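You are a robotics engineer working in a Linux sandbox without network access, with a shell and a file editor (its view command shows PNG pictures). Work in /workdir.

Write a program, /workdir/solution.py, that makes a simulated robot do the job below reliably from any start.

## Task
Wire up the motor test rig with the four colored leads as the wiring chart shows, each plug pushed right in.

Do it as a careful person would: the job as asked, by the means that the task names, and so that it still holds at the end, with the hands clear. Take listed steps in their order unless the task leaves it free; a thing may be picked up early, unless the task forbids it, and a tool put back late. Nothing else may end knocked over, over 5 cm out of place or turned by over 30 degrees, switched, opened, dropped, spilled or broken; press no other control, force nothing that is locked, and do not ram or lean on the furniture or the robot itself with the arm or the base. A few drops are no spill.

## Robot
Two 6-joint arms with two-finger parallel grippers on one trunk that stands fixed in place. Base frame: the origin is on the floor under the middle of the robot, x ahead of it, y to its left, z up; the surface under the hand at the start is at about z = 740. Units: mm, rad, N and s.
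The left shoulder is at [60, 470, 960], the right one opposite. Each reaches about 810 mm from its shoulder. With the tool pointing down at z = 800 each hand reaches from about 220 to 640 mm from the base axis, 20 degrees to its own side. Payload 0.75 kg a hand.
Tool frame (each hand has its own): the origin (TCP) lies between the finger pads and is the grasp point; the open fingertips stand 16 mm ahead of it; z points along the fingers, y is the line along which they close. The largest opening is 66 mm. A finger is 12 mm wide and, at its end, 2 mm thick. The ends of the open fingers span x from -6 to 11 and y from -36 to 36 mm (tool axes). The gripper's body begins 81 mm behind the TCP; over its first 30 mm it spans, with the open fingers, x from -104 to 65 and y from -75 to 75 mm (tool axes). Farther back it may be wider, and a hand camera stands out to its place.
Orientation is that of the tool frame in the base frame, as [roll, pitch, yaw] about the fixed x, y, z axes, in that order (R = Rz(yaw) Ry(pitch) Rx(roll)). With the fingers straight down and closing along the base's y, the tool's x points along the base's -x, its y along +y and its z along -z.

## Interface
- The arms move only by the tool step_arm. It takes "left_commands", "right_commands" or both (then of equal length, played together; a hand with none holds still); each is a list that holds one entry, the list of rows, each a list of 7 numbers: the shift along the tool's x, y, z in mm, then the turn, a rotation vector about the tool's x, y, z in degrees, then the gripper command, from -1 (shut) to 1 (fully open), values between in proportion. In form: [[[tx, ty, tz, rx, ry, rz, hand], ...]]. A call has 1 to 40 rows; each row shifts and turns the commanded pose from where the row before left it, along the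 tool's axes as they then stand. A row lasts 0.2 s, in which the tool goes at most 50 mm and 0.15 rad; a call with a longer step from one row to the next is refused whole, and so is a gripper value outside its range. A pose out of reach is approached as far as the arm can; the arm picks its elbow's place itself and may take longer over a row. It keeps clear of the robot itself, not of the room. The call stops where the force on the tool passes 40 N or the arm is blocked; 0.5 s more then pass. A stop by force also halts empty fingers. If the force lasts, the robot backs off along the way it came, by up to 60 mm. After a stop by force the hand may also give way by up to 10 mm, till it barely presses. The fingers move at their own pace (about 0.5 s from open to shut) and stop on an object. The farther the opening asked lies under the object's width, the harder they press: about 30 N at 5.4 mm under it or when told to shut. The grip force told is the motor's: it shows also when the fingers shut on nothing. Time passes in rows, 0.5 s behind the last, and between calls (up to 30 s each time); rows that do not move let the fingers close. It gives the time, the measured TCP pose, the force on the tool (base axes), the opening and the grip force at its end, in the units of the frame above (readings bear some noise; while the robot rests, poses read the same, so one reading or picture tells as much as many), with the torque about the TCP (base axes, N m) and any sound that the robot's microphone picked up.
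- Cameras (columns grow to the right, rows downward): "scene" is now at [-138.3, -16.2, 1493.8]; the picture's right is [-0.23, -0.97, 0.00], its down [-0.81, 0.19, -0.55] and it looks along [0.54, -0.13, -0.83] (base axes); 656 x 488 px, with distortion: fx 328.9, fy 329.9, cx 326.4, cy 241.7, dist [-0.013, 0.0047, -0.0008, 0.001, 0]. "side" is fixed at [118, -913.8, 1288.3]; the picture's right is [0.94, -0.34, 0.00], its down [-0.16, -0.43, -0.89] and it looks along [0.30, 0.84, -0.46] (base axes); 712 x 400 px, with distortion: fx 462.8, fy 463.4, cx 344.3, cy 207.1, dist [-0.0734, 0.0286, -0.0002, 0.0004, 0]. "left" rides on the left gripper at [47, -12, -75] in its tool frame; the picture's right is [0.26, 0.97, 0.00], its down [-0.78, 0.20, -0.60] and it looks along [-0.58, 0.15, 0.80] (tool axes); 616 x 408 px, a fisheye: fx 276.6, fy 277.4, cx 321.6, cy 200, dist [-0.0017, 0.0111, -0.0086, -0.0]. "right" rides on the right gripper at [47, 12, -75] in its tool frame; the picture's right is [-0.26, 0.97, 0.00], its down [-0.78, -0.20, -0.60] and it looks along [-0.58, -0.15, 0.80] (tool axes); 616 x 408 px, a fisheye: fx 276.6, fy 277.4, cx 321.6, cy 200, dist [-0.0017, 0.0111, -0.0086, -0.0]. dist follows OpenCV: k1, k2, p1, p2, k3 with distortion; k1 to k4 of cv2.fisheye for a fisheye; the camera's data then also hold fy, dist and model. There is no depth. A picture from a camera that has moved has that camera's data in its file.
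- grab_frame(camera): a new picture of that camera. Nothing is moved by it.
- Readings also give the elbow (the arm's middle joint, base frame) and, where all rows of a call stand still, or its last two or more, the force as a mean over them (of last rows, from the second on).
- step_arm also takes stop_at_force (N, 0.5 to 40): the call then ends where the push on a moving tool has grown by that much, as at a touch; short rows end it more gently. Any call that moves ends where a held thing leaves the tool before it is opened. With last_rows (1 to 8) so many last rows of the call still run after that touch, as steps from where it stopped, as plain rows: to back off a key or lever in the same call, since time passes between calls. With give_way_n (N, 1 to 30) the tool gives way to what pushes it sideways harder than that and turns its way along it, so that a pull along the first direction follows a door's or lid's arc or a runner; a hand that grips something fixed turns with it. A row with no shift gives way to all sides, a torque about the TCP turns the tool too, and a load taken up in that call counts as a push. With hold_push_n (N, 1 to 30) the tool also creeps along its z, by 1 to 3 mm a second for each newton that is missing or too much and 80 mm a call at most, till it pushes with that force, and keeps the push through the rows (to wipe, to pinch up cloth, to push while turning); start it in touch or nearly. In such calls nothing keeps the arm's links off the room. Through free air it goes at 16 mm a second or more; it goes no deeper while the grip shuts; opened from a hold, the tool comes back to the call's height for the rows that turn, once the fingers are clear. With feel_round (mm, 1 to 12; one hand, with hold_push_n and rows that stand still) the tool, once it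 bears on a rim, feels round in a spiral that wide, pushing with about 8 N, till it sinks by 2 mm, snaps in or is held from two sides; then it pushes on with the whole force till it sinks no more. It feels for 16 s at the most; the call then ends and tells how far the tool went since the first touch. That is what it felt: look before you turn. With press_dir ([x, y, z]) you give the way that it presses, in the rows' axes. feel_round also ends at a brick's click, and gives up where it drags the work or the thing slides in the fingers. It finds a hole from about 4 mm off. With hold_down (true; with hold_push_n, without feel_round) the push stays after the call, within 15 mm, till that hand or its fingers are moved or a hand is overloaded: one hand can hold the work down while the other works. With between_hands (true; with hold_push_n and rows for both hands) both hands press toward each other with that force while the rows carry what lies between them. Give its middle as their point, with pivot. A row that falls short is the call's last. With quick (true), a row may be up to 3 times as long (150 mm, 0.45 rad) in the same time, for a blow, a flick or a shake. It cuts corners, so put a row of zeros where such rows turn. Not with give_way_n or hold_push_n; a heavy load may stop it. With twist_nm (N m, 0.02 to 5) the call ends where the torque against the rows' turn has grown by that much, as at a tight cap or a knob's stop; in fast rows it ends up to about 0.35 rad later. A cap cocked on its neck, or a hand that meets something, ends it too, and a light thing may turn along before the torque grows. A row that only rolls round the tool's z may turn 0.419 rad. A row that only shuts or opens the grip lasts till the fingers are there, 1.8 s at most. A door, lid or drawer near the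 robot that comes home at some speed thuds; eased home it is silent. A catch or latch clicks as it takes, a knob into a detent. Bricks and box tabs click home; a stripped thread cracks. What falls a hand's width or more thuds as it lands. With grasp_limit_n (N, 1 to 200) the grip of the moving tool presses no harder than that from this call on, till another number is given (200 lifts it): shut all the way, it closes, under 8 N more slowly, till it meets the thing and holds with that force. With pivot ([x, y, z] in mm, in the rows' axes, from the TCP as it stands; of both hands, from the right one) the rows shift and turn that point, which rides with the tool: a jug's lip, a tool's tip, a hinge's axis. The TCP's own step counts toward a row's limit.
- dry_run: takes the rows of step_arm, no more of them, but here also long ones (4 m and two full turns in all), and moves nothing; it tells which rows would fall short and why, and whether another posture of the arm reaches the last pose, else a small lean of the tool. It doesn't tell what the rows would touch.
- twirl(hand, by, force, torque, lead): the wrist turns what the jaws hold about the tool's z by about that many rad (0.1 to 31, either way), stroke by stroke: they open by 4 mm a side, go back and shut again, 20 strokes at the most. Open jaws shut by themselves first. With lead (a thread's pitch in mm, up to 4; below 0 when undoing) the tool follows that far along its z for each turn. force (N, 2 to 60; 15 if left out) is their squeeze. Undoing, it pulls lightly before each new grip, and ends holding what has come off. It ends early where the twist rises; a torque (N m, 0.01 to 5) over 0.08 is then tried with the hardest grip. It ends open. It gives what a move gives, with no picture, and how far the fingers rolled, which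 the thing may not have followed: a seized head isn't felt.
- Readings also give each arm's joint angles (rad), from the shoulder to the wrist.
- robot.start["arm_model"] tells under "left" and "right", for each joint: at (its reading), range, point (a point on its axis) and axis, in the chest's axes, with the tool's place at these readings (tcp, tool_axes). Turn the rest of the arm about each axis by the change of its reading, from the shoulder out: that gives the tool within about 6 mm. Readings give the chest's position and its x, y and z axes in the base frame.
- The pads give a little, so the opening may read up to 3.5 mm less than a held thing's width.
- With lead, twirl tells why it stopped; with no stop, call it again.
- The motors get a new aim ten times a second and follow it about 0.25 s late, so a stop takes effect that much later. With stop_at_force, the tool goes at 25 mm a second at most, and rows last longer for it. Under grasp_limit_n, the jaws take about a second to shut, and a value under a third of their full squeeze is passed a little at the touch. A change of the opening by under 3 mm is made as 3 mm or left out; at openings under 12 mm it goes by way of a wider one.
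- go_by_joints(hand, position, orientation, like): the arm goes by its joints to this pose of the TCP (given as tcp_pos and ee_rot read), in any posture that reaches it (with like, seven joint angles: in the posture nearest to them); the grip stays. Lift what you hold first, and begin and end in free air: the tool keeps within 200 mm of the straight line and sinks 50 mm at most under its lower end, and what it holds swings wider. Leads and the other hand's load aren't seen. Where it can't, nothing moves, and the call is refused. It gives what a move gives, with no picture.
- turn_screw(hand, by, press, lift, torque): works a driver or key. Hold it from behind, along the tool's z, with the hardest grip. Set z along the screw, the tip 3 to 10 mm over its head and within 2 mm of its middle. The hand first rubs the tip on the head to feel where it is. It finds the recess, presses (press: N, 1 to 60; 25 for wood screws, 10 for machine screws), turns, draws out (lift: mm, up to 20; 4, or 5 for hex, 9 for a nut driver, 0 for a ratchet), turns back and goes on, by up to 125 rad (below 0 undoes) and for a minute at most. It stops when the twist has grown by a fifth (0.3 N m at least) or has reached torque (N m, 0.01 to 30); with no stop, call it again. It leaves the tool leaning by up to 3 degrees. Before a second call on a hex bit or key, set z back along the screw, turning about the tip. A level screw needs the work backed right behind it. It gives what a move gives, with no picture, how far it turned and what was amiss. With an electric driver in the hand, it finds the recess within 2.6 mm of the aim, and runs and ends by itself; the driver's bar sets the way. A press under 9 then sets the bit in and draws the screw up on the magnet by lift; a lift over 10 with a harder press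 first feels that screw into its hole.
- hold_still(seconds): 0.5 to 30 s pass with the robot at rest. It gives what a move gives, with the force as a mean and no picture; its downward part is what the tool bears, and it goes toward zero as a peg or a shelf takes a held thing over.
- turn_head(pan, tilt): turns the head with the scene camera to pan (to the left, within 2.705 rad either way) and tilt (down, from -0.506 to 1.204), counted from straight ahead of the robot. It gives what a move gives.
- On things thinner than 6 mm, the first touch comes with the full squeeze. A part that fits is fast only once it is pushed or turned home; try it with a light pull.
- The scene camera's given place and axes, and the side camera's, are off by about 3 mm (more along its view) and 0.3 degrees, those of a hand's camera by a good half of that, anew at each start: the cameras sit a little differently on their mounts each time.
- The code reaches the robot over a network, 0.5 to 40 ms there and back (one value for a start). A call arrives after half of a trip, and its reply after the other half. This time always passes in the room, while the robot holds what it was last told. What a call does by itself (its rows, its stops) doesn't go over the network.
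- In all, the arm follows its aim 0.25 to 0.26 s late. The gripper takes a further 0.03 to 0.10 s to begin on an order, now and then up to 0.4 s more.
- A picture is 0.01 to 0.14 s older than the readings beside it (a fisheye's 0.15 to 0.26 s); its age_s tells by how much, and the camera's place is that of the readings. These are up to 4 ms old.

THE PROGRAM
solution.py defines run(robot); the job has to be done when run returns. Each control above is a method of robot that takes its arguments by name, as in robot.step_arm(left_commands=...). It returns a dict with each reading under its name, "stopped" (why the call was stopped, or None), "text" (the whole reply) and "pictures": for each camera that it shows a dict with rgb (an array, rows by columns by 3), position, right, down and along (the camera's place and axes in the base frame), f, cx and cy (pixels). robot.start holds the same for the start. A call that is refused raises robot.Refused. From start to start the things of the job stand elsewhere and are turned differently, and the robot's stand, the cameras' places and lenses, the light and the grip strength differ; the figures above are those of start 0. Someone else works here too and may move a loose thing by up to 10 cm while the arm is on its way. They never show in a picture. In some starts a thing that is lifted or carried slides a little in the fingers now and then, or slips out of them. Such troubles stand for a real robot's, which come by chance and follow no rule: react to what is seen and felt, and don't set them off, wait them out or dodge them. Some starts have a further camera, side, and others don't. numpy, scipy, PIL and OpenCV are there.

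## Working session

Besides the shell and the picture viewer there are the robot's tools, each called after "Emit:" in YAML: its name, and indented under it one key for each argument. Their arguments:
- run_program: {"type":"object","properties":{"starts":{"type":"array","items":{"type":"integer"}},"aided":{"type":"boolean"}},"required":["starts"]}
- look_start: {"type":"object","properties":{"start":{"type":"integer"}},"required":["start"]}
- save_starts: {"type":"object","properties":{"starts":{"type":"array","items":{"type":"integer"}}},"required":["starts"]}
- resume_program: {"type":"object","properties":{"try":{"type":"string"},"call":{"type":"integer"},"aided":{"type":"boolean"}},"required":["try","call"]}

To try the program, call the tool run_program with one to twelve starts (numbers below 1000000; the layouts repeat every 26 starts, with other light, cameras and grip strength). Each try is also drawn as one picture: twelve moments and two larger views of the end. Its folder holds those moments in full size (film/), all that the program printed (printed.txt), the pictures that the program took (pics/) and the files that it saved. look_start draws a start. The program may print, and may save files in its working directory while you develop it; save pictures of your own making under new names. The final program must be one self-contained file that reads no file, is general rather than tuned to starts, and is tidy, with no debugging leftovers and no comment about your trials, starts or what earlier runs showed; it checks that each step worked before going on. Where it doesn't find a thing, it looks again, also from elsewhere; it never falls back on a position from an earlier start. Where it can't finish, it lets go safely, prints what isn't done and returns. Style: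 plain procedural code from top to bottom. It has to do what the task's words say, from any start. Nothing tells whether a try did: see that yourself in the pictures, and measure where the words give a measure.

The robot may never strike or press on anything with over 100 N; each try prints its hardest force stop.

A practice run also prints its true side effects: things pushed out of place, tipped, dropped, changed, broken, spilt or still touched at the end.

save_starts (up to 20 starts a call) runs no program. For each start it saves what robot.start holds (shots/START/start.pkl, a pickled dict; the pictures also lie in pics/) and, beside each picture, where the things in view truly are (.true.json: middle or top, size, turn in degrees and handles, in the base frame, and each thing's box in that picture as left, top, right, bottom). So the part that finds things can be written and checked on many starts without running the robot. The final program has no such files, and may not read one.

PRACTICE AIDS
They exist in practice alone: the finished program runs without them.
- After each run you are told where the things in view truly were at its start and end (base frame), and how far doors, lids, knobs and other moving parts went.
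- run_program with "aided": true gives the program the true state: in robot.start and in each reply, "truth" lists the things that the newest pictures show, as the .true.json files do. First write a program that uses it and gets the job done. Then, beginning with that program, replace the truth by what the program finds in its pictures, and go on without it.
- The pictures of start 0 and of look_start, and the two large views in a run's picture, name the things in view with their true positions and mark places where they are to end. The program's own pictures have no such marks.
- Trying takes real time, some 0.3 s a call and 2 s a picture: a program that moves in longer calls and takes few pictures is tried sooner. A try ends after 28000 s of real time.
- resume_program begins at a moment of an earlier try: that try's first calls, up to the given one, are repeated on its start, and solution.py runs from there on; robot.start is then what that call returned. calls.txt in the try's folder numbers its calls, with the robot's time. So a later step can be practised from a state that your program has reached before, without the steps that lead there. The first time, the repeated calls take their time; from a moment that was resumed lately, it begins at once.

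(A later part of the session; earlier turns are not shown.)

```bash
cd /workdir; cat src/c_see.py
```

```text
# ---------------------------------------------------------------- pictures

def look(bot, camera):
    """A picture taken at rest, with the camera's pose and the part that no finger hides."""
    note(bot, bot.robot.hold_still(seconds=0.5))
    picture = bot.robot.grab_frame(camera=camera)['pictures'][camera]
    LOG.append(dict(camera=camera, picture=picture, reply={k: v for k, v in bot.reply.items() if k not in ('pictures', 'text')}, tag=TAG[0], mount=bot.arms[camera].camera if camera in HANDS else None))  #D
    return make_view(bot, camera, picture)


def make_view(bot, camera, picture):
    u, _, v = np.linalg.svd(np.array([picture['right'], picture['down'], picture['along']]).T)
    view = dict(picture, R=u @ v, p=np.array(picture['position'], float),
                image=picture['rgb'].astype(np.float32))
    view['clear'] = np.pad(np.ones(np.array(view['image'].shape[:2]) - 6, np.float32), 3)
    if camera in HANDS:
        rows, columns = np.indices(view['clear'].shape)
        view['clear'][np.hypot(columns - view['cx'], rows - view['cy']) > 295] = 0
        view['tool'] = p, R = measured(bot, camera)
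        mount = bot.arms[camera].camera
        if mount:
            view['p'], view['R'] = p + R @ mount[0], R @ mount[1]
        for side in (1, -1):
            hide(view, p + finger_points(bot.reply[camera + '_opening'], side) @ R.T)
    return view


def hide(view, points):
    """Leaves out of the picture what a thing with these corners hides."""
    cv2.fillConvexPoly(view['clear'], cv2.convexHull(np.round(project(view, points)).astype(np.int32)), 0)


def project(view, points):
    x, y, z = np.moveaxis((points - view['p']) @ view['R'], -1, 0)
    k = view['dist']
    if view['model'] == 'fisheye':
        r = np.hypot(x, y) + 1e-9
        angle = np.arctan2(r, z)
        t = np.minimum(angle * angle, 2)
        scale = angle * (1 + t * (k[0] + t * (k[1] + t * (k[2] + t * k[3])))) / r
        u, v = x * scale, y * scale
    else:
        a, b = x / z, y / z
        r = a * a + b * b
        scale = 1 + r * (k[0] + r * (k[1] + r * k[4]))
        u = a * scale + 2 * k[2] * a * b + k[3] * (r + 2 * a * a)
        v = b * scale + k[2] * (r + 2 * b * b) + 2 * k[3] * a * b
    return np.stack([view['f'] * u + view['cx'], view['fy'] * v + view['cy']], -1)


def sample(image, pixels, mode=cv2.INTER_LINEAR):
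    pixels = pixels.astype(np.float32)
    return cv2.remap(image, pixels[..., 0], pixels[..., 1], mode, borderMode=cv2.BORDER_REPLICATE)


# An outline is an array with a row for each point on it: the point, the edge's direction,
# the outward direction and the tint of the inside.

def line(a, b, outward, tint, step=4.0):
    a, b = np.array(a, float), np.array(b, float)
    n = int(np.linalg.norm(b - a) / step) + 1
    return np.hstack([np.linspace(a, b, n), np.tile(np.r_[unit(b - a), outward, tint], (n, 1))])


def ring(middle, radius, tint, n):
    angle = np.arange(n) * 2 * np.pi / n
    outward = np.stack([0 * angle, np.cos(angle), np.sin(angle)], 1)
    return np.hstack([middle + radius * outward, np.cross([1, 0, 0], outward), outward,
                      np.tile(tint, (n, 1))])


def outline_pixels(view, outline, p, R):
    points = outline[:, :3] @ R.T + p
    pixels = project(view, points)
    along = unit(project(view, points + outline[:, 3:6] @ R.T) - pixels)
    normal = np.stack([-along[:, 1], along[:, 0]], 1)
    outward = project(view, points + outline[:, 6:9] @ R.T) - pixels
    return pixels, normal * np.sign(np.sum(normal * outward, 1))[:, None]


def best_shift(view, outline, p, R, shifts, blur, soft, masked=True):
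    """The shift with which the outline meets the picture's edges best: score and new place."""
    if blur not in view:
        image = cv2.GaussianBlur(view['image'], (0, 0), blur)
        view[blur] = [cv2.Sobel(image, -1, dx, 1 - dx, scale=blur / 8) for dx in (1, 0)]
    normal = outline_pixels(view, outline, p, R)[1]
    pixels = project(view, (outline[:, :3] @ R.T + p)[:, None] + shifts)
    a, b = (np.einsum('ijk,ik->ij', sample(slope, pixels), outline[:, 9:]) for slope in view[blur])
    match = -(a * normal[:, :1] + b * normal[:, 1:]) / np.sqrt(a * a + b * b + soft ** 2)
    scores = np.mean(match * sample(view['clear'], pixels) if masked else match, 0)
    return scores.max(), p + shifts[np.argmax(scores)]


def edge_offsets(view, outline, pixels, normal, reach):
    """For each point of the outline, the way to the nearest strong edge and a weight for it."""
    way = np.arange(-reach - 3, reach + 3.01, 0.25)
    strip = sample(view['image'], pixels[:, None] + way[:, None] * normal[:, None], cv2.INTER_CUBIC)
    profile = np.einsum('ijk,ik->ij', strip, outline[:, 9:])
    fall, way = -4 * gaussian_filter1d(profile, 3, axis=1, order=1)[:, 12:-12], way[12:-12]
    rows, last = np.arange(len(fall)), len(way) - 1
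    k = np.argmax(fall * np.exp(-0.5 * (way / reach) ** 2), 1)
    for _ in range(4):
        k = np.clip(k, 1, last - 1)
        k = k + np.argmax([fall[rows, k + d] for d in (-1, 0, 1)], 0) - 1
    found = (k > 0) & (k < last)
    k = np.clip(k, 1, last - 1)
    a, b, c = (fall[rows, k + d] for d in (-1, 0, 1))
    peak = np.clip(0.5 * (a - c) / np.minimum(a - 2 * b + c, -1e-6), -1, 1)
    return way[k] + 0.25 * peak, found * ramp(b, 1, 3)


def fit_outline(view, outline, place, sigma, reaches, masked=True):
    """Moves an outline onto the picture's edges.

    place(x) gives the pose for the free values x, which are expected within sigma of zero.
    Returns the pose and the share of the visible outline that lies on an edge.
    """
    sigma = np.array(sigma, float)
    x = np.zeros(len(sigma))

    def miss(x):
        p, R = place(x)
        return np.sum((project(view, outline[:, :3] @ R.T + p) - goal) * normal, 1)

    for reach in reaches:
        pixels, normal = outline_pixels(view, outline, *place(x))
        offsets, weight = edge_offsets(view, outline, pixels, normal, reach)
        seen = sample(view['clear'], pixels[None])[0] if masked else np.ones(len(pixels))
        goal = pixels + offsets[:, None] * normal
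        for _ in range(4):
            r = miss(x)
            slopes = np.stack([(miss(x + d) - r) * 1e3 for d in np.diag(sigma * 1e-3)], 1)
            w = seen * weight / (1 + (4 * r / reach) ** 2) ** 2
            x -= sigma * np.linalg.solve(slopes.T @ (slopes * w[:, None]) + np.eye(len(x)),
                                         slopes.T @ (w * r) + x / sigma)
    view.setdefault('dbg', []).append(dict(u=pixels, w0=seen * weight, r=miss(x)))  #D
    return (*place(x), np.sum(seen * weight * (np.abs(miss(x)) < 1)) / max(seen.sum(), len(seen) / 3))


def camera_mount(bot, hand, picture):
    """The pose of a hand's camera in the tool's frame, measured on the open fingers."""
    view = make_view(bot, hand, picture)
    tcp, T = view['tool']
    pad = np.array([0, bot.reply[hand + '_opening'] / 2, 0])
    outline = np.vstack([line((a + pad) * side, (b + pad) * side, outward * side, -BRIGHT, 1.2)
                         for a, b, outward in FINGER_EDGES for side in ([1, 1, 1], [1, -1, 1])])
    fits = []
    for depth in (-4, 0, 4):
        shifts = grid(range(-6, 7), range(-6, 7), [depth]) @ view['R'].T
        start = best_shift(view, outline, tcp, T, shifts, 2.0, 6, masked=False)[1]
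        fits.append(fit_outline(view, outline, lambda x: (start + T @ x, T), [3, 3, 3], [5, 3, 2, 1.5], masked=False))
    p, _, share = max(fits, key=lambda fit: fit[2])
    print('mount', hand, (view['p'] - p) @ T, round(share, 2))  #D
    return (view['p'] - (p if share > 0.6 else tcp)) @ T, T.T @ view['R']


# ---------------------------------------------------------------- boxes and sockets

def box_outline(name, with_lid=False):
    box = BOXES[name]
    half, foot, top = box['half'] - 6, box['foot'], box['top']
    parts = [ring((0, y, SOCKET_HEIGHT), radius, tint, 24) for y, radius, tint in box['sockets'].values()]
    parts += [line((0, -half, foot), (0, half, foot), -UP, -np.array([0, 0.6, 0.4])),
              line((0, -half, top), (0, half, top), UP, -BRIGHT)]
    if name == 'supply':   # its display
        parts += [line((0, -10, 76.1), (0, 51, 76.1), -UP, -BRIGHT),
                  line((0, -10, 101.5), (0, 51, 101.5), UP, -BRIGHT),
                  line((0, 54.1, 80), (0, 54.1, 98), (0, 1, 0), -BRIGHT),
                  line((0, -13.7, 80), (0, -13.7, 98), (0, -1, 0), -BRIGHT)]
    if with_lid:
        tint = np.array([0.5, 0, -0.5] if name == 'motor' else [0.4, -0.1, 0.5])
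        parts += [line((6, side * box['half'], top), (BOX_DEPTH - 6, side * box['half'], top),
                       (0, side, 0), tint) for side in (1, -1)]
    return np.vstack(parts)


def box_from_above(view, name, known=None):
    """Finds a box in the head camera's picture, near its known pose or on the whole table."""
    outline = box_outline(name, with_lid=True)
    if known:
        middle, headings = known[0], [heading_of(known[1])]
        shifts = grid(range(-12, 13, 3), range(-12, 13, 3), [0])
    else:
        middle, headings = np.array([520, 0, TABLE]), np.radians(range(-50, 51, 10))
        shifts = grid(range(-180, 181, 4), range(-480, 481, 4), [0])
    found = [(*best_shift(view, outline[::3], middle, rot_z(a), shifts, 1.2, 4), a) for a in headings]
    _, p, heading = max(found, key=lambda f: f[0])
    return fit_outline(view, outline, lambda x: (p + [x[0], x[1], 0], rot_z(heading + x[2])),
                       [10, 10, 0.2], [4, 3, 2, 1.5, 1.5])


def box_from_hand(view, name, p, R):
    """Finds a box's face in a hand camera's picture, near the given pose."""
    outline = box_outline(name)
    shifts = grid(range(-18, 19, 6), range(-24, 25, 2), range(-24, 25, 2)) @ R.T
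    p = best_shift(view, outline, p, R, shifts, 2.0, 2)[1]
    middle = SOCKET_HEIGHT * UP

    def place(x):
        Q = rot(x[3:]) @ R
        return p + (R - Q) @ middle + x[:3], Q

    return fit_outline(view, outline, place, [15, 15, 15, 0.06, 0.06, 0.06], [8, 6, 4, 3, 2, 1.5, 1.5])


def socket_from_hand(view, socket, p, R, plug, span):
    """Finds a socket beyond a plug, within span of p; the box's edges tell its distance."""
    for xs, half in (((-PLUG_FRONT, PLUG_FRONT), PLUG_HALF), ((PLUG_FRONT, PLUG_FRONT + PIN - 1), 1.9)):
        hide(view, plug[0] + grid(xs, (-half, half), (-half, half)) @ plug[1].T)
    _, radius, tint = BOXES[socket[0]]['sockets'][socket[1]]
    disc = np.vstack([ring(np.zeros(3), radius, 2 * tint, 48), ring(np.zeros(3), 2.2, -BRIGHT, 20)])
    across = np.arange(-span, span + 0.1, 0.5)
    p = best_shift(view, disc, p, R, grid([0], across, across) @ R.T, 1.0, 4, masked=False)[1]
    top = BOXES[socket[0]]['top'] - SOCKET_HEIGHT
    face = box_outline(socket[0]) - np.r_[socket_offset(socket), np.zeros(9)]
    face = np.vstack([disc, face[np.linalg.norm(face[:, :3], axis=1) > 12],
                      line((0, -12, top), (0, 12, top), UP, -BRIGHT, 1)])
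    sight = np.outer(np.arange(-1.5 * span, 1.5 * span + 0.1), unit(p - view['p']))
    p = best_shift(view, face, p, R, sight, 1.5, 3)[1]
    p, R, _ = fit_outline(view, face, lambda x: (p + x[:3], rot(x[3:]) @ R),
                          [4, 4, 4, 0.015, 0.015, 0.015], [5, 4, 3, 2, 1.5, 1.5])
    return fit_outline(view, disc, lambda x: (p + R[:, 1:] @ x, R), [1, 1], [3, 2, 1.5, 1.5])


# ---------------------------------------------------------------- plugs

def top_view(view, xs, ys, height):
    """The picture laid on a level plane: the places, their colours and which of them are seen."""
    places = np.stack(np.meshgrid(xs, ys, [height], indexing='ij'), -1)[:, :, 0]
    pixels = project(view, places)
    colours = sample(view['image'], pixels, cv2.INTER_CUBIC).clip(0, 255)
    return places, colours, sample(view['clear'], pixels) > 0.5


def colour_maps(colours, seen, step):
    """How much each place looks like each colour of lead, and like the green mat."""
    green = seen & (colours[..., 1] > 1.04 * colours[..., 0]) & (colours[..., 1] > 0.9 * colours[..., 2])
    green &= colours[..., 1] > 50
    mat = np.median(colours[green], 0) if green.sum() > 50 else np.array([130, 165, 140.0])
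    r, g, b = np.moveaxis(np.log((colours + 10) / (mat + 10)), -1, 0).astype(np.float32)
    maps = {'red': ramp(r - np.maximum(g, b), 0.3, 1.0) * ramp(g - b, 0.5, 0.25),
            'yellow': ramp(g - b, 0.15, 0.65) * ramp(r - b, 0.3, 0.7),
            'blue': ramp(b - np.maximum(r, g), 0.15, 0.6) * ramp(b - r, 0.35, 0.8)}
    light = np.maximum(np.maximum(r, g), b)
    disc = cv2.getStructuringElement(cv2.MORPH_ELLIPSE, (int(22 / step) | 1,) * 2)
    dip = cv2.morphologyEx(light, cv2.MORPH_BLACKHAT, disc)
    coloured = np.max(list(maps.values()), 0)
    maps['black'] = ramp(dip, 0.2, 0.7) * ramp(light, -0.3, -0.6) * ramp(coloured, 0.6, 0.2)
    maps['mat'] = (np.hypot(r - g, b - g) < 0.1) & (light > -0.7)
    return {name: (m * seen).astype(np.float32) for name, m in maps.items()}


def plug_kernel(heading, step):
    """A filter for a plug's body with the cable behind it and nothing beside or before it."""
    x, y = np.meshgrid(*[np.arange(-int(44 / step), int(44 / step) + 1) * step] * 2, indexing='ij')
    along = x * np.cos(heading) + y * np.sin(heading)
    aside = np.abs(y * np.cos(heading) - x * np.sin(heading))
    kernel = 0
    for weight, back, front, near, far in ((1, -14, 14, -9, 5.5), (-0.5, -22, 20, 9, 13), (-0.4, 19, 30, -9, 6),
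                                           (0.3, -36, -17, -9, 2.5), (-0.2, -40, -22, 5, 9)):
        patch = (ramp(np.minimum(along - back, front - along), -step / 2, step / 2)
                 * ramp(np.minimum(aside - near, far - aside), -step / 2, step / 2))
        kernel = kernel + weight * patch / patch.sum()
    return kernel.astype(np.float32)


def plug_spots(places, likeness, step, count, penalty=0):
    """The best places for a plug in a colour map: score, place and heading."""
    headings = np.radians(range(-180, 180, 10))
    scores = np.array([cv2.filter2D(likeness, -1, plug_kernel(a, step), borderType=cv2.BORDER_CONSTANT)
                       for a in headings])
    best, spots = scores.max(0) - penalty, []
    for _ in range(count):
        i, j = np.unravel_index(np.argmax(best), best.shape)
        heading = headings[np.argmax(scores[:, i, j])]
        spots.append(SimpleNamespace(score=best[i, j], p=places[i, j], heading=heading))
        local = (places - places[i, j]) @ rot_z(heading)
        best[(np.abs(local[..., 0] + 8) < 38) & (np.abs(local[..., 1]) < 10)] = -9
    return spots


def plug_outline(eye, colour, held=False, with_pin=True):
    """A plug's outline in its own frame, as seen from an eye above it."""
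    tint, axes, rounding = TINT[colour], np.eye(3), 1.4
    core = np.array([PLUG_FRONT, 5.3, 5.3]) - rounding

    def edge(axis, signs, start, end):
        corner = core * signs
        out = unit(np.cross(axes[axis], eye - corner))
        out *= np.sign(out @ signs)
        middle = corner + rounding * out
        return line(middle + start * axes[axis], middle + end * axes[axis], out, tint, 0.9)

    near = 1 if eye[1] > 0 else -1
    low = -1 if abs(eye[1]) > PLUG_HALF else 1
    parts = [edge(0, (0, -near, 1), 1, 12.5), edge(0, (0, near, 1 if held else low), 1, 12.5),
             edge(1, (1, 0, -1 if eye[0] > PLUG_FRONT else 1), -3.3, 3.3)]
    if eye[0] < -PLUG_FRONT:
        parts += [edge(2, (-1, -near, 0), -1, 3), edge(0, (0, near, low), -13, -10)]
    if held:
        parts += [parts[2], edge(1, (-1, 0, -1), 2.5 * near, 3.9 * near)] * 2
    aside, ahead = unit(np.cross(axes[0], eye)), axes[0]
    for out in (aside, -aside):
        parts.append(line(-20 * ahead + 3.3 * out, -25 * ahead + 2.6 * out, out, tint, 1))
    if with_pin:
        hidden = 4 * max(25 - eye[0], 1) / np.hypot(eye[1], eye[2])
        for out in (aside, -aside):
            parts.append(line(min(17 + hidden, 27) * ahead + 1.95 * out, 30 * ahead + 1.95 * out, out, -BRIGHT, 1))
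        end = (PLUG_FRONT + PIN - 1.9) * ahead
        onward = unit(np.cross(aside, eye - end))
        onward *= np.sign(onward[0])
        for a in np.linspace(-0.7, 0.7, 7):
            out = onward * np.cos(a) + aside * np.sin(a)
            parts.append([np.r_[end + 1.9 * out, aside * np.cos(a) - onward * np.sin(a), out, -BRIGHT]])
    return np.vstack(parts)


def plug_on_table(view, colour, expected, span):
    """Finds the loose plug of this colour that best suits the expected one; None if there is none."""
    near, steps = expected.p, np.arange(-span - 40, span + 40, 1.0)
    places, colours, seen = top_view(view, near[0] + steps, near[1] + steps, near[2])
    distance = np.linalg.norm(places - near, axis=-1)
    found = []
    for spot in plug_spots(places, colour_maps(colours, seen, 1.0)[colour], 1.0, 2, 0.3 * distance / span):
        sight = (spot.p - view['p']) / (spot.p - view['p'])[2]
        for heading in (spot.heading, spot.heading + np.pi):
            outline = plug_outline((view['p'] - spot.p) @ rot_z(heading), colour)

            def place(x):
                return spot.p + [x[0], x[1], 0] + x[2] * sight, rot_z(heading + x[3]) @ rot([x[4], x[5], 0])

            p, R, share = fit_outline(view, outline, place, [5, 5, span / 5, 0.2, 0.05, 0.03], [6, 4, 3, 2, 2, 1.5])
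            merit = spot.score + share + 0.1 * np.cos(heading - expected.heading) - 0.1 * (heading != spot.heading)
            if spot.score > 0.45 and share > 0.4:
                found.append(SimpleNamespace(p=p, heading=heading_of(R), sight=sight, merit=merit, share=share))
    print('   table', colour, ['%s %.0f m%.2f s%.2f' % (f.p, np.degrees(f.heading), f.merit, f.share) for f in found])  #D
    return max(found, key=lambda plug: plug.merit, default=None)


def plug_in_hand(view, colour, held):
    """The held plug's pose in the tool's frame, how well it is seen and by how many pixels its rear has moved."""
    tcp, T = view['tool']
    last, found = tcp + T @ held[0], []
    for pitch in np.radians(range(-20, 13, 4)):
        R = T @ held[1] @ rot_y(pitch)
        outline = plug_outline((view['p'] - last) @ R, colour, held=True, with_pin=False)
        shifts = grid(np.arange(-7, 7.1, 0.5), np.arange(-2, 2.1, 0.5), [0]) @ R.T
        score, p = best_shift(view, outline, last, R, shifts, 1.0, 2, masked=False)
        found.append((score - 0.1 * abs(pitch), p, R, outline))
    _, p, R, outline = max(found, key=lambda f: f[0])
    p, R, share = fit_outline(view, outline, lambda x: (p + R @ x[:3], R @ rot(x[3:])),
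                              [2, 2, 1, 0.02, 0.08, 0.015], [6, 4, 3, 2, 2], masked=False)
    rear_moved = np.linalg.norm(project(view, p - PLUG_FRONT * R[:, 0])
                                - project(view, last - PLUG_FRONT * T @ held[1][:, 0]))
    return ((p - tcp) @ T, T.T @ R), share, rear_moved


def gap_at_socket(view, colour, p, R):
    """How far a plug stands out of the socket at p, and how well it is seen."""
    seat = p - PLUG_FRONT * R[:, 0]
    found = []
    for roll in np.radians(range(-30, 31, 15)):
        Q = R @ rot([roll, 0, 0])
        outline = plug_outline((view['p'] - seat) @ Q, colour, with_pin=False)
        shifts = grid(np.arange(-18, 3, 0.5), [-1, 0, 1], [0]) @ R.T
        found.append((*best_shift(view, outline, seat, Q, shifts, 1.2, 2), Q, outline))
    _, start, Q, outline = max(found, key=lambda f: f[0])
    middle, _, share = fit_outline(view, outline, lambda x: (start + R[:, :2] @ x[:2], Q @ rot([x[2], 0, x[3]])),
                                   [3, 1, 0.1, 0.03], [3, 2, 1.5])
    return (seat - middle) @ R[:, 0], share


# ---------------------------------------------------------------- the chart

def read_chart(view, rig):
    """The two sockets of each colour of lead, or None if the picture doesn't show them."""
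    image = view['image']
    behind = project(view, rig.boxes['controller'][0] + [BOX_DEPTH, 0, 130])
    r, g, b = np.moveaxis(np.log(image + 10), -1, 0)
    orange = ((r - b > 0.7) & (r - g > 0.25) & (g - b > 0.15)).astype(np.uint8)
    orange[int(behind[1]):] = 0
    orange = cv2.morphologyEx(cv2.morphologyEx(orange, cv2.MORPH_CLOSE, np.ones((3, 3))),
                              cv2.MORPH_OPEN, np.ones((5, 5)))
    blocks = [s for s in cv2.connectedComponentsWithStats(orange)[2][1:] if s[2] > 12 and s[3] > 10]
    for left, top, wide, high, _ in sorted(blocks, key=lambda s: abs(s[0] - behind[0])):
        # The wires drop from the terminals, which stand in a row left of the orange block's end.
        first = max(int(left - 3.3 * wide), 0)
        strip = np.log(image[top + int(0.65 * high):top + int(1.7 * high), first:left + wide] + 10)
        r, g, b = np.moveaxis(strip - np.percentile(strip, 70, axis=(0, 1)), -1, 0).astype(np.float32)
        likeness = {'red': r - g - np.abs(g - b), 'blue': b - r, 'yellow': np.minimum(r, g) - b,
                    'black': -np.maximum(np.maximum(r, g), b)}
        ends = []
        for colour, m in likeness.items():
            m = np.minimum(m, cv2.morphologyEx(m, cv2.MORPH_TOPHAT, np.ones((1, int(wide / 5) | 1))))
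            upright = cv2.erode(cv2.dilate(m, np.ones((1, 2))), np.ones((int(0.4 * high), 1)), borderValue=0).max(0)
            for _ in range(2):
                column = int(np.argmax(upright))
                ends.append((column, colour, upright[column]))
                upright[max(column - 3, 0):column + 4] = 0
        ends.sort()
        print('   chart', [(c, n, round(float(s), 2)) for c, n, s in ends])  #D
        wiring = {colour: [s for s, end in zip(SOCKETS, ends) if end[1] == colour] for colour in TINT}
        spacing = np.diff([end[0] for end in ends]) / wide
        in_pairs = np.all(np.abs(spacing[::2] - 0.32) < 0.13) and spacing[3] < min(spacing[1], spacing[5])
        if in_pairs and min(end[2] for end in ends) > 0.12 and all(a[0] != b[0] for a, b in wiring.values()):
            return wiring
    return None
```

```bash
cd /workdir; sed -n 1,330p src/d_job.py
```

```text
# ---------------------------------------------------------------- overview

def survey(bot, rig):
    """Looks at the whole table with the hands out of the way; returns the view if it shows the rig."""
    for hand in HANDS:
        park(bot, rig, hand)
    pan = (0.0, 0.15, -0.15)[rig.searches % 3]
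    if pan != bot.pan:
        note(bot, bot.robot.turn_head(pan=pan, tilt=0.85))
        bot.pan = pan
    TAG[0] = ('survey', dict(rig.boxes), list(rig.filled))  #D
    view = look(bot, 'scene')
    boxes = {}
    for name in BOXES:
        p, R, share = box_from_above(view, name, rig.boxes.get(name))
        if name in rig.boxes and (share < 0.7 or np.linalg.norm(p - rig.boxes[name][0]) > 8):
            p, R, share = max((p, R, share), box_from_above(view, name), key=lambda found: found[2])
        if name not in rig.boxes or share < 0.7 or np.linalg.norm(p - rig.boxes[name][0]) > 3: print(' box', name, p, round(np.degrees(heading_of(R))), round(share, 2))  #D
        if share < 0.5:
            return None
        boxes[name] = p, R
    rig.boxes, rig.holds = boxes, {}
    for name, low, high in blocks_of(rig):
        hide(view, boxes[name][0] + grid(*zip(low, high)) @ boxes[name][1].T)
    places, colours, seen = top_view(view, np.arange(170, 640, 2.0), np.arange(-600, 600, 2.0), TABLE + PLUG_HALF)
    maps = colour_maps(colours, seen, 2.0)
    mat = cv2.morphologyEx(maps['mat'].astype(np.uint8), cv2.MORPH_OPEN, np.ones((9, 9)))
    _, labels, stats, _ = cv2.connectedComponentsWithStats(cv2.morphologyEx(mat, cv2.MORPH_CLOSE, np.ones((17, 17))))
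    if len(stats) < 2:
        return None
    hull = cv2.convexHull(cv2.findNonZero((labels == 1 + np.argmax(stats[1:, 4])).astype(np.uint8)))
    on_mat = cv2.fillConvexPoly(np.zeros_like(mat), hull, 1)
    # The lane is a strip of the mat that lies before the loops of the connected leads.
    lane = max(places[on_mat > 0][:, 0].min() + 50, boxes['controller'][0][0] - 215)
    rig.map = SimpleNamespace(places=places, likeness=maps, lane=lane,
                              off_mat=2 * cv2.distanceTransform(1 - on_mat, cv2.DIST_L2, 3),
                              clutter=np.max([maps[c] for c in TINT] + [~seen, on_mat == 0], 0))
    return view


def loose_plugs(rig, colour):
    """The likeliest loose plugs of a colour in the overview, without those looked for in vain."""
    penalty = 0.5 * ramp(rig.map.off_mat, 0, 30)
    for other, place in rig.in_vain:
        if other == colour:
            penalty = penalty + (np.linalg.norm(rig.map.places - place, axis=-1) < 25)
    spots = plug_spots(rig.map.places, rig.map.likeness[colour], 2.0, len(free_sockets(rig, colour)), penalty)
    return [spot for spot in spots if spot.score > 0.4]


def under_loop(rig, colour, places):
    """How surely, from 0 to 1, places on the table lie under a lead's loop once it is connected."""
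    (a, A), (b, B) = (socket_pose(rig, socket) for socket in rig.wiring[colour])
    span, offset = np.linalg.norm(b - a), places - (a + b) / 2
    inside = np.minimum(span / 2 - np.abs(offset @ unit(b - a)), 170 - 0.3 * span + offset @ unit(A[:, 0] + B[:, 0]))
    return ramp(inside, -35, -10)


def covered(rig, places):
    return sum(under_loop(rig, colour, places) for colour in rig.wiring if not free_sockets(rig, colour))


# ---------------------------------------------------------------- planning

def grasp_pose(plug, tilt, backward=False):
    """The hand's pose with the fingertips on the table, beside the middle of a plug's body."""
    R = tool_axes(plug.heading + np.pi * backward, tilt)
    return plug.p - rot_z(plug.heading) @ [-3 if backward else 9, 0, PLUG_HALF - 1] - R @ HEEL, R


def seat_pose(p, R, tilt, roll):
    """The hand's pose around a plug that is home in the socket at p."""
    T = R @ tool_axes(0, tilt, roll)
    return p - R @ rot([roll, 0, 0]) @ [PLUG_FRONT + 9, 0, PLUG_HALF] - T @ HEEL, T


def strain(arm, rig, poses):
    """A cost for passing close to limits or things; infinite where a pose can't be taken."""
    room = min(leeway(arm, *pose) for pose in poses)
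    if room < 0:
        return np.inf
    gap = min(clearance(rig, *pose) for pose in poses)
    return np.inf if gap < 3 else 3 * ramp(room, 0.25, 0) ** 2 + 8 * ramp(gap, 16, 3) ** 2


def grasp_strain(arm, rig, plug, tilt, backward=False):
    p, R = grasp_pose(plug, tilt, backward)
    return strain(arm, rig, [(p - back * R[:, 2], R) for back in (0, 50, HOVER)] + [(p + 50 * UP, R)])


def possible_holds(bot, rig, hand):
    """The poses in which a hand can press on the controller's heat sink or lid, with their costs."""
    foot, Q = rig.boxes['controller']
    arm, side, holds = bot.arms[hand], HANDS[hand], []
    points = np.vstack([HAND_POINTS[HAND_POINTS[:, 2] < -35], WRIST_POINTS])
    spots = np.vstack([grid([72, 92], [0, 25, 48], [BOXES['controller']['height']]),
                       grid([28], [25, 50, 72], [BOXES['controller']['top']])])
    for (x, y, z), heading, tilt, spin in itertools.product(spots, np.radians(range(-90, 16, 15)),
                                                            (0.3, 0.55, 0.75, 0.9, 1.0), (-0.8, -0.4, 0, 0.4, 0.8)):
        T = tool_axes(side * heading, tilt) @ rot_z(spin)
        p = foot + Q @ [x, side * y, z] - T @ [2.5, 0, 17]
        room = min(leeway(arm, p + height * UP, T) for height in (0, -20, 45))
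        gap = clearance(rig, p, T, points) if room > 0.08 else 0
        if gap > 10:
            cost = y / 60 + tilt + 0.3 * abs(spin) + 2 * ramp(room, 0.3, 0.08) ** 2 + 2 * ramp(gap, 30, 10) ** 2
            holds.append(SimpleNamespace(cost=cost, p=p, R=T, body=body_of(arm, p, T)[::2]))
    return sorted(holds, key=lambda hold: hold.cost)


def best_hold(bot, rig, hand, busy_pose):
    """The cost of the best hold that keeps clear of the other arm in its pose, and that hold."""
    if hand not in rig.holds:
        rig.holds[hand] = possible_holds(bot, rig, hand)
    busy, best = cKDTree(body_of(bot.arms[OTHER[hand]], *busy_pose)), (np.inf, None)
    for hold in rig.holds[hand]:
        if hold.cost >= best[0]:
            break
        gap = busy.query(hold.body, distance_upper_bound=75)[0].min()
        cost = hold.cost + 4 * ramp(gap, 75, 35) ** 2
        if gap > 35 and cost < best[0]:
            best = cost, hold
            hold.gap = gap  #D
    return best


def ways_to_plug_in(bot, rig, socket):
    """For each hand and tilt of the fingers that will do at a socket: the cost and the best roll."""
    p, R = socket_pose(rig, socket)
    ways = {}
    for hand, tilt in itertools.product(HANDS, (0.25, 0.35, 0.45, 0.55, 0.62)):
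        best = np.inf, 0
        for roll in (0, 0.15, -0.15, 0.3, -0.3, 0.45, -0.45):
            home, T = seat_pose(p, R, tilt, roll)
            poses = [(home - back * R[:, 0], T) for back in (0, 40, 88)] + [(p + R @ OVER_SOCKET, T)]
            cost = strain(bot.arms[hand], rig, poses) + 3 * abs(roll) + 6 * abs(tilt - 0.42)
            if socket[0] == 'controller' and cost < best[0]:
                # The controller is light: unheld, it gives way, above all to a push near its ends.
                unheld = 7 if abs(socket_offset(socket)[1]) > 50 else 3
                cost += min(0.4 * best_hold(bot, rig, OTHER[hand], (home, T))[0], unheld)
            best = min(best, (cost, roll))
        if best[0] < np.inf:
            ways[hand, tilt] = best
    return ways


def plan_direct(bot, rig, plug, socket, ways):
    """The easiest way to take a plug from where it lies right to a socket, if there is one."""
    moves = [SimpleNamespace(cost=cost + grasp_strain(bot.arms[hand], rig, plug, tilt), plug=plug, hand=hand,
                             tilt=tilt, backward=False, roll=roll, socket=socket, lay_at=None)
             for (hand, tilt), (cost, roll) in ways.items()]
    return min((move for move in moves if move.cost < np.inf), key=lambda move: move.cost, default=None)


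def plan_relay(bot, rig, plug, socket, ways, anchor):
    """The easiest way to lay a plug on a free place from which it can go right to a socket."""
    grasps = sorted((grasp_strain(bot.arms[hand], rig, plug, tilt, backward) + 2 * abs(tilt - 0.25) + backward,
                     hand, tilt, backward)
                    for hand, tilt, backward in itertools.product(HANDS, (0, 0.12, 0.25, 0.4, 0.55), (False, True)))
    grasps = [grasp for grasp in grasps if grasp[0] < np.inf][:4]
    places = rig.map.places[::10, ::10]
    way = sum(np.linalg.norm(places - end, axis=-1) for end in (plug.p, socket_pose(rig, socket)[0]))
    cost = 40 * cv2.blur(rig.map.clutter.astype(np.float32), (35, 35))[::10, ::10] + 4 * covered(rig, places)
    cost += way / 150 + np.abs(places[..., 1]) / 100
    if anchor is not None:
        cost += np.maximum(np.linalg.norm(places - anchor, axis=-1) - (LEAD - 75), 0) / 8
    best = None
    for k in np.argsort(cost, axis=None)[:300]:
        place, base = places.reshape(-1, 3)[k], cost.flat[k]
        if not grasps or best and base + grasps[0][0] + min(ways.values())[0] > best.total:
            break
        for heading in np.radians(range(-90, 91, 30)):
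            laid = SimpleNamespace(p=place, heading=heading)
            pulled = np.cos(heading - np.arctan2(*(place - (plug.p if anchor is None else anchor))[1::-1]))
            first, hand, tilt, backward = min(
                (grasp[0] + grasp_strain(bot.arms[grasp[1]], rig, laid, *grasp[2:]), *grasp[1:]) for grasp in grasps)
            total = base + first + 1 - pulled
            onward = total < (best.total if best else np.inf) and plan_direct(bot, rig, laid, socket, ways)
            if onward and (not best or total + onward.cost < best.total):
                best = SimpleNamespace(total=total + onward.cost, cost=first + onward.cost + 3.5, plug=plug,
                                       hand=hand, tilt=tilt, backward=backward, socket=socket, lay_at=laid)
    return best


def plan_move(bot, rig, colour, plugs, ways):
    """What to do next with a lead: a plug, the hand that takes it and where it goes."""
    taken = [socket_pose(rig, socket) for socket in rig.wiring[colour] if socket in rig.filled]
    anchor = taken[0][0] - 40 * taken[0][1][:, 0] if taken else None
    pairs = [(plug, socket) for plug in plugs for socket in ways if ways[socket]]
    direct = [plan_direct(bot, rig, plug, socket, ways[socket]) for plug, socket in pairs]

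    def burden(plug, socket):
        mishaps = sum(np.linalg.norm(place - plug.p) < 25 for place in rig.mishaps)
        return np.linalg.norm(plug.p - socket_pose(rig, socket)[0]) / 100 + 8 * covered(rig, plug.p) + 5 * mishaps

    def other_end(plug, socket):
        return sum(min(move.cost if move else 8, 8) + 0.8 * burden(*pair) for pair, move in zip(pairs, direct)
                   if pair[0] is not plug and pair[1] != socket)

    best, least = None, np.inf
    for (plug, socket), move in sorted(zip(pairs, direct), key=lambda entry: burden(*entry[0])):
        besides = burden(plug, socket) + other_end(plug, socket)
        relayed = min(ways[socket].values())[0] + 3.5
        if relayed < min(move.cost if move else np.inf, least - besides):
            relay = plan_relay(bot, rig, plug, socket, ways[socket], anchor)
            move = min(filter(None, (move, relay)), key=lambda option: option.cost, default=None)
        if move and move.cost + besides < least:
            best, least = move, move.cost + besides
    return best


def choose_lead(rig, loose):
    """The lead to go on with: one that lies near its sockets and whose loop will bury no loose plugs."""
    def cost(colour):
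        free, buried = free_sockets(rig, colour), 0
        for other in loose:
            if other != colour:
                under = under_loop(rig, colour, np.array([plug.p for plug in loose[other]]))
                buried += 10 * under.min() + under.max()
        way = np.mean([np.linalg.norm(plug.p - socket_pose(rig, s)[0]) for plug in loose[colour] for s in free])
        order = (buried - 2 if len(free) == 1 else min(buried, 4)) - 5 * (colour == rig.relayed)
        return order + way / 150 + 2 * rig.failures[colour]

    return min(loose, key=cost)


# ---------------------------------------------------------------- taking and laying down

def approach(bot, rig, colour, plugs, sockets):
    """Brings a hand over one of the plugs; returns the move that suits it as it is seen from there."""
    ways = {socket: ways_to_plug_in(bot, rig, socket) for socket in sockets}
    for _ in range(3):
        move = plan_move(bot, rig, colour, plugs, ways)
        if not move:
            return None
        print(' plan', move.hand, move.plug.p, round(np.degrees(move.plug.heading)), 'tilt', move.tilt, move.backward, move.socket[1], (move.lay_at.p, round(np.degrees(move.lay_at.heading))) if move.lay_at else move.roll, round(move.cost, 1))  #D
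        park(bot, rig, OTHER[move.hand])
        p, R = grasp_pose(move.plug, move.tilt, move.backward)
        bot.arms[move.hand].grip = OPEN / 33 - 1
        if not travel(bot, rig, move.hand, p - HOVER * R[:, 2], R):
            return None
        TAG[0] = ('hover', colour, move.plug)  #D
        seen = plug_on_table(look(bot, move.hand), colour, move.plug, 50)
        if not seen:
            rig.in_vain.append((colour, move.plug.p))
            return None
        as_planned = np.linalg.norm((seen.p - move.plug.p)[:2]) < 25 and abs(wrap(seen.heading - move.plug.heading)) < 0.35
        if as_planned and leeway(bot.arms[move.hand], *grasp_pose(seen, move.tilt, move.backward)) > -0.02:
            move.plug = seen
            return move
        seen.p[2] = TABLE + PLUG_HALF
        plugs = [seen]
    rig.mishaps.append(plugs[0].p)
    return None


def take(bot, colour, move):
    """Takes the plug under the hand and lifts it; returns its pose in the tool's frame, or None."""
    hand, plug = move.hand, move.plug
    for back in (55, 26):
        p, R = grasp_pose(plug, move.tilt, move.backward)
        if not settle(bot, hand, p - back * R[:, 2], R, 3):
            return None
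        TAG[0] = ('near', colour, plug)  #D
        seen = plug_on_table(look(bot, hand), colour, plug, 20)
        if not seen or abs(wrap(seen.heading - plug.heading)) > 0.4:
            return None
        plug = seen
    p, R = grasp_pose(plug, move.tilt, move.backward)
    if not touch_down(bot, hand, p, R, 8):
        return None
    # The table's height tells how far along the line of sight the plug lies.
    tcp, T = measured(bot, hand)
    height = (tcp + T @ HEEL)[2] + PLUG_HALF
    plug.p = np.r_[(plug.p + 0.6 * (height - plug.p[2]) * plug.sight)[:2], height]
    p, R = grasp_pose(plug, move.tilt, move.backward)
    if not (nudge(bot, hand, p + 6 * UP, R) and nudge(bot, hand, p + 3 * UP, R)
            and settle(bot, hand, p + 0.3 * UP, R, 1.5, 2) and set_fingers(bot, hand, 0)):
        return None
    touched = tcp  #D
    tcp, T = measured(bot, hand)
    print('   grip', bot.reply[hand + '_opening'], bot.reply[hand + '_gripper_force'], tcp - p, tcp - touched, force_on(bot, hand))  #D
    if abs(bot.reply[hand + '_opening'] - HELD) > 1.8 or not nudge(bot, hand, p + 50 * UP, R, free=False):
        return None
    return ((plug.p - tcp) @ T * [1, 0, 1], T.T @ rot_z(plug.heading)) if holds_plug(bot, hand) else None


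def let_go(bot, hand):
    """Opens the fingers and draws them clear of the plug."""
    p, R = measured(bot, hand)
    set_fingers(bot, hand, OPEN)
    return nudge(bot, hand, p + 15 * UP - 20 * R[:, 2], R, free=False)


def lay_down(bot, rig, move, place):
    p, R = grasp_pose(place, move.tilt, move.backward)
    done = travel(bot, rig, move.hand, p + 50 * UP, R) and touch_down(bot, move.hand, p, R, 7)
    done = done and nudge(bot, move.hand, measured(bot, move.hand)[0] + 2 * UP, R, free=False)
    return let_go(bot, move.hand) and done


def draw_along(bot, rig, move):
    """Carries the plug along the lane till the lead's other end lies free between the two groups of sockets."""
    middle = rig.boxes['controller'][0][1]
    y = middle + LEAD * np.sign(socket_pose(rig, move.socket)[0][1] - middle)
    for x, tilt in itertools.product(rig.map.lane + np.array([0, 30, 60]), (0.3, 0.15, 0)):
        pose = np.array([x, y, TABLE + 85]), tool_axes(0, tilt)
        if leeway(bot.arms[move.hand], *pose) > 0.1:
            return travel(bot, rig, move.hand, *pose)
    return True


# ---------------------------------------------------------------- plugging in

def find_socket(bot, rig, hand, socket, tilt, roll):
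    """Looks at the box from above its face; returns the view and the socket's pose as this hand sees it."""
    p, R = socket_pose(rig, socket)
    for aside in (0, 25 * HANDS[hand]):
        if not travel(bot, rig, hand, p + R @ (OVER_SOCKET + [0, aside, 0]), R @ tool_axes(0, tilt, roll)):
            return None
        TAG[0] = ('box', socket, rig.boxes[socket[0]])  #D
        view = look(bot, hand)
        foot, Q, share = box_from_hand(view, socket[0], *rig.boxes[socket[0]])
        print('   box', socket[1], (foot + Q @ socket_offset(socket) - p) @ R, np.degrees(rotvec(R.T @ Q)), round(share, 2))  #D
        if share > 0.5:
            return view, foot + Q @ socket_offset(socket), Q
    return None


def pin_place(bot, job):
```

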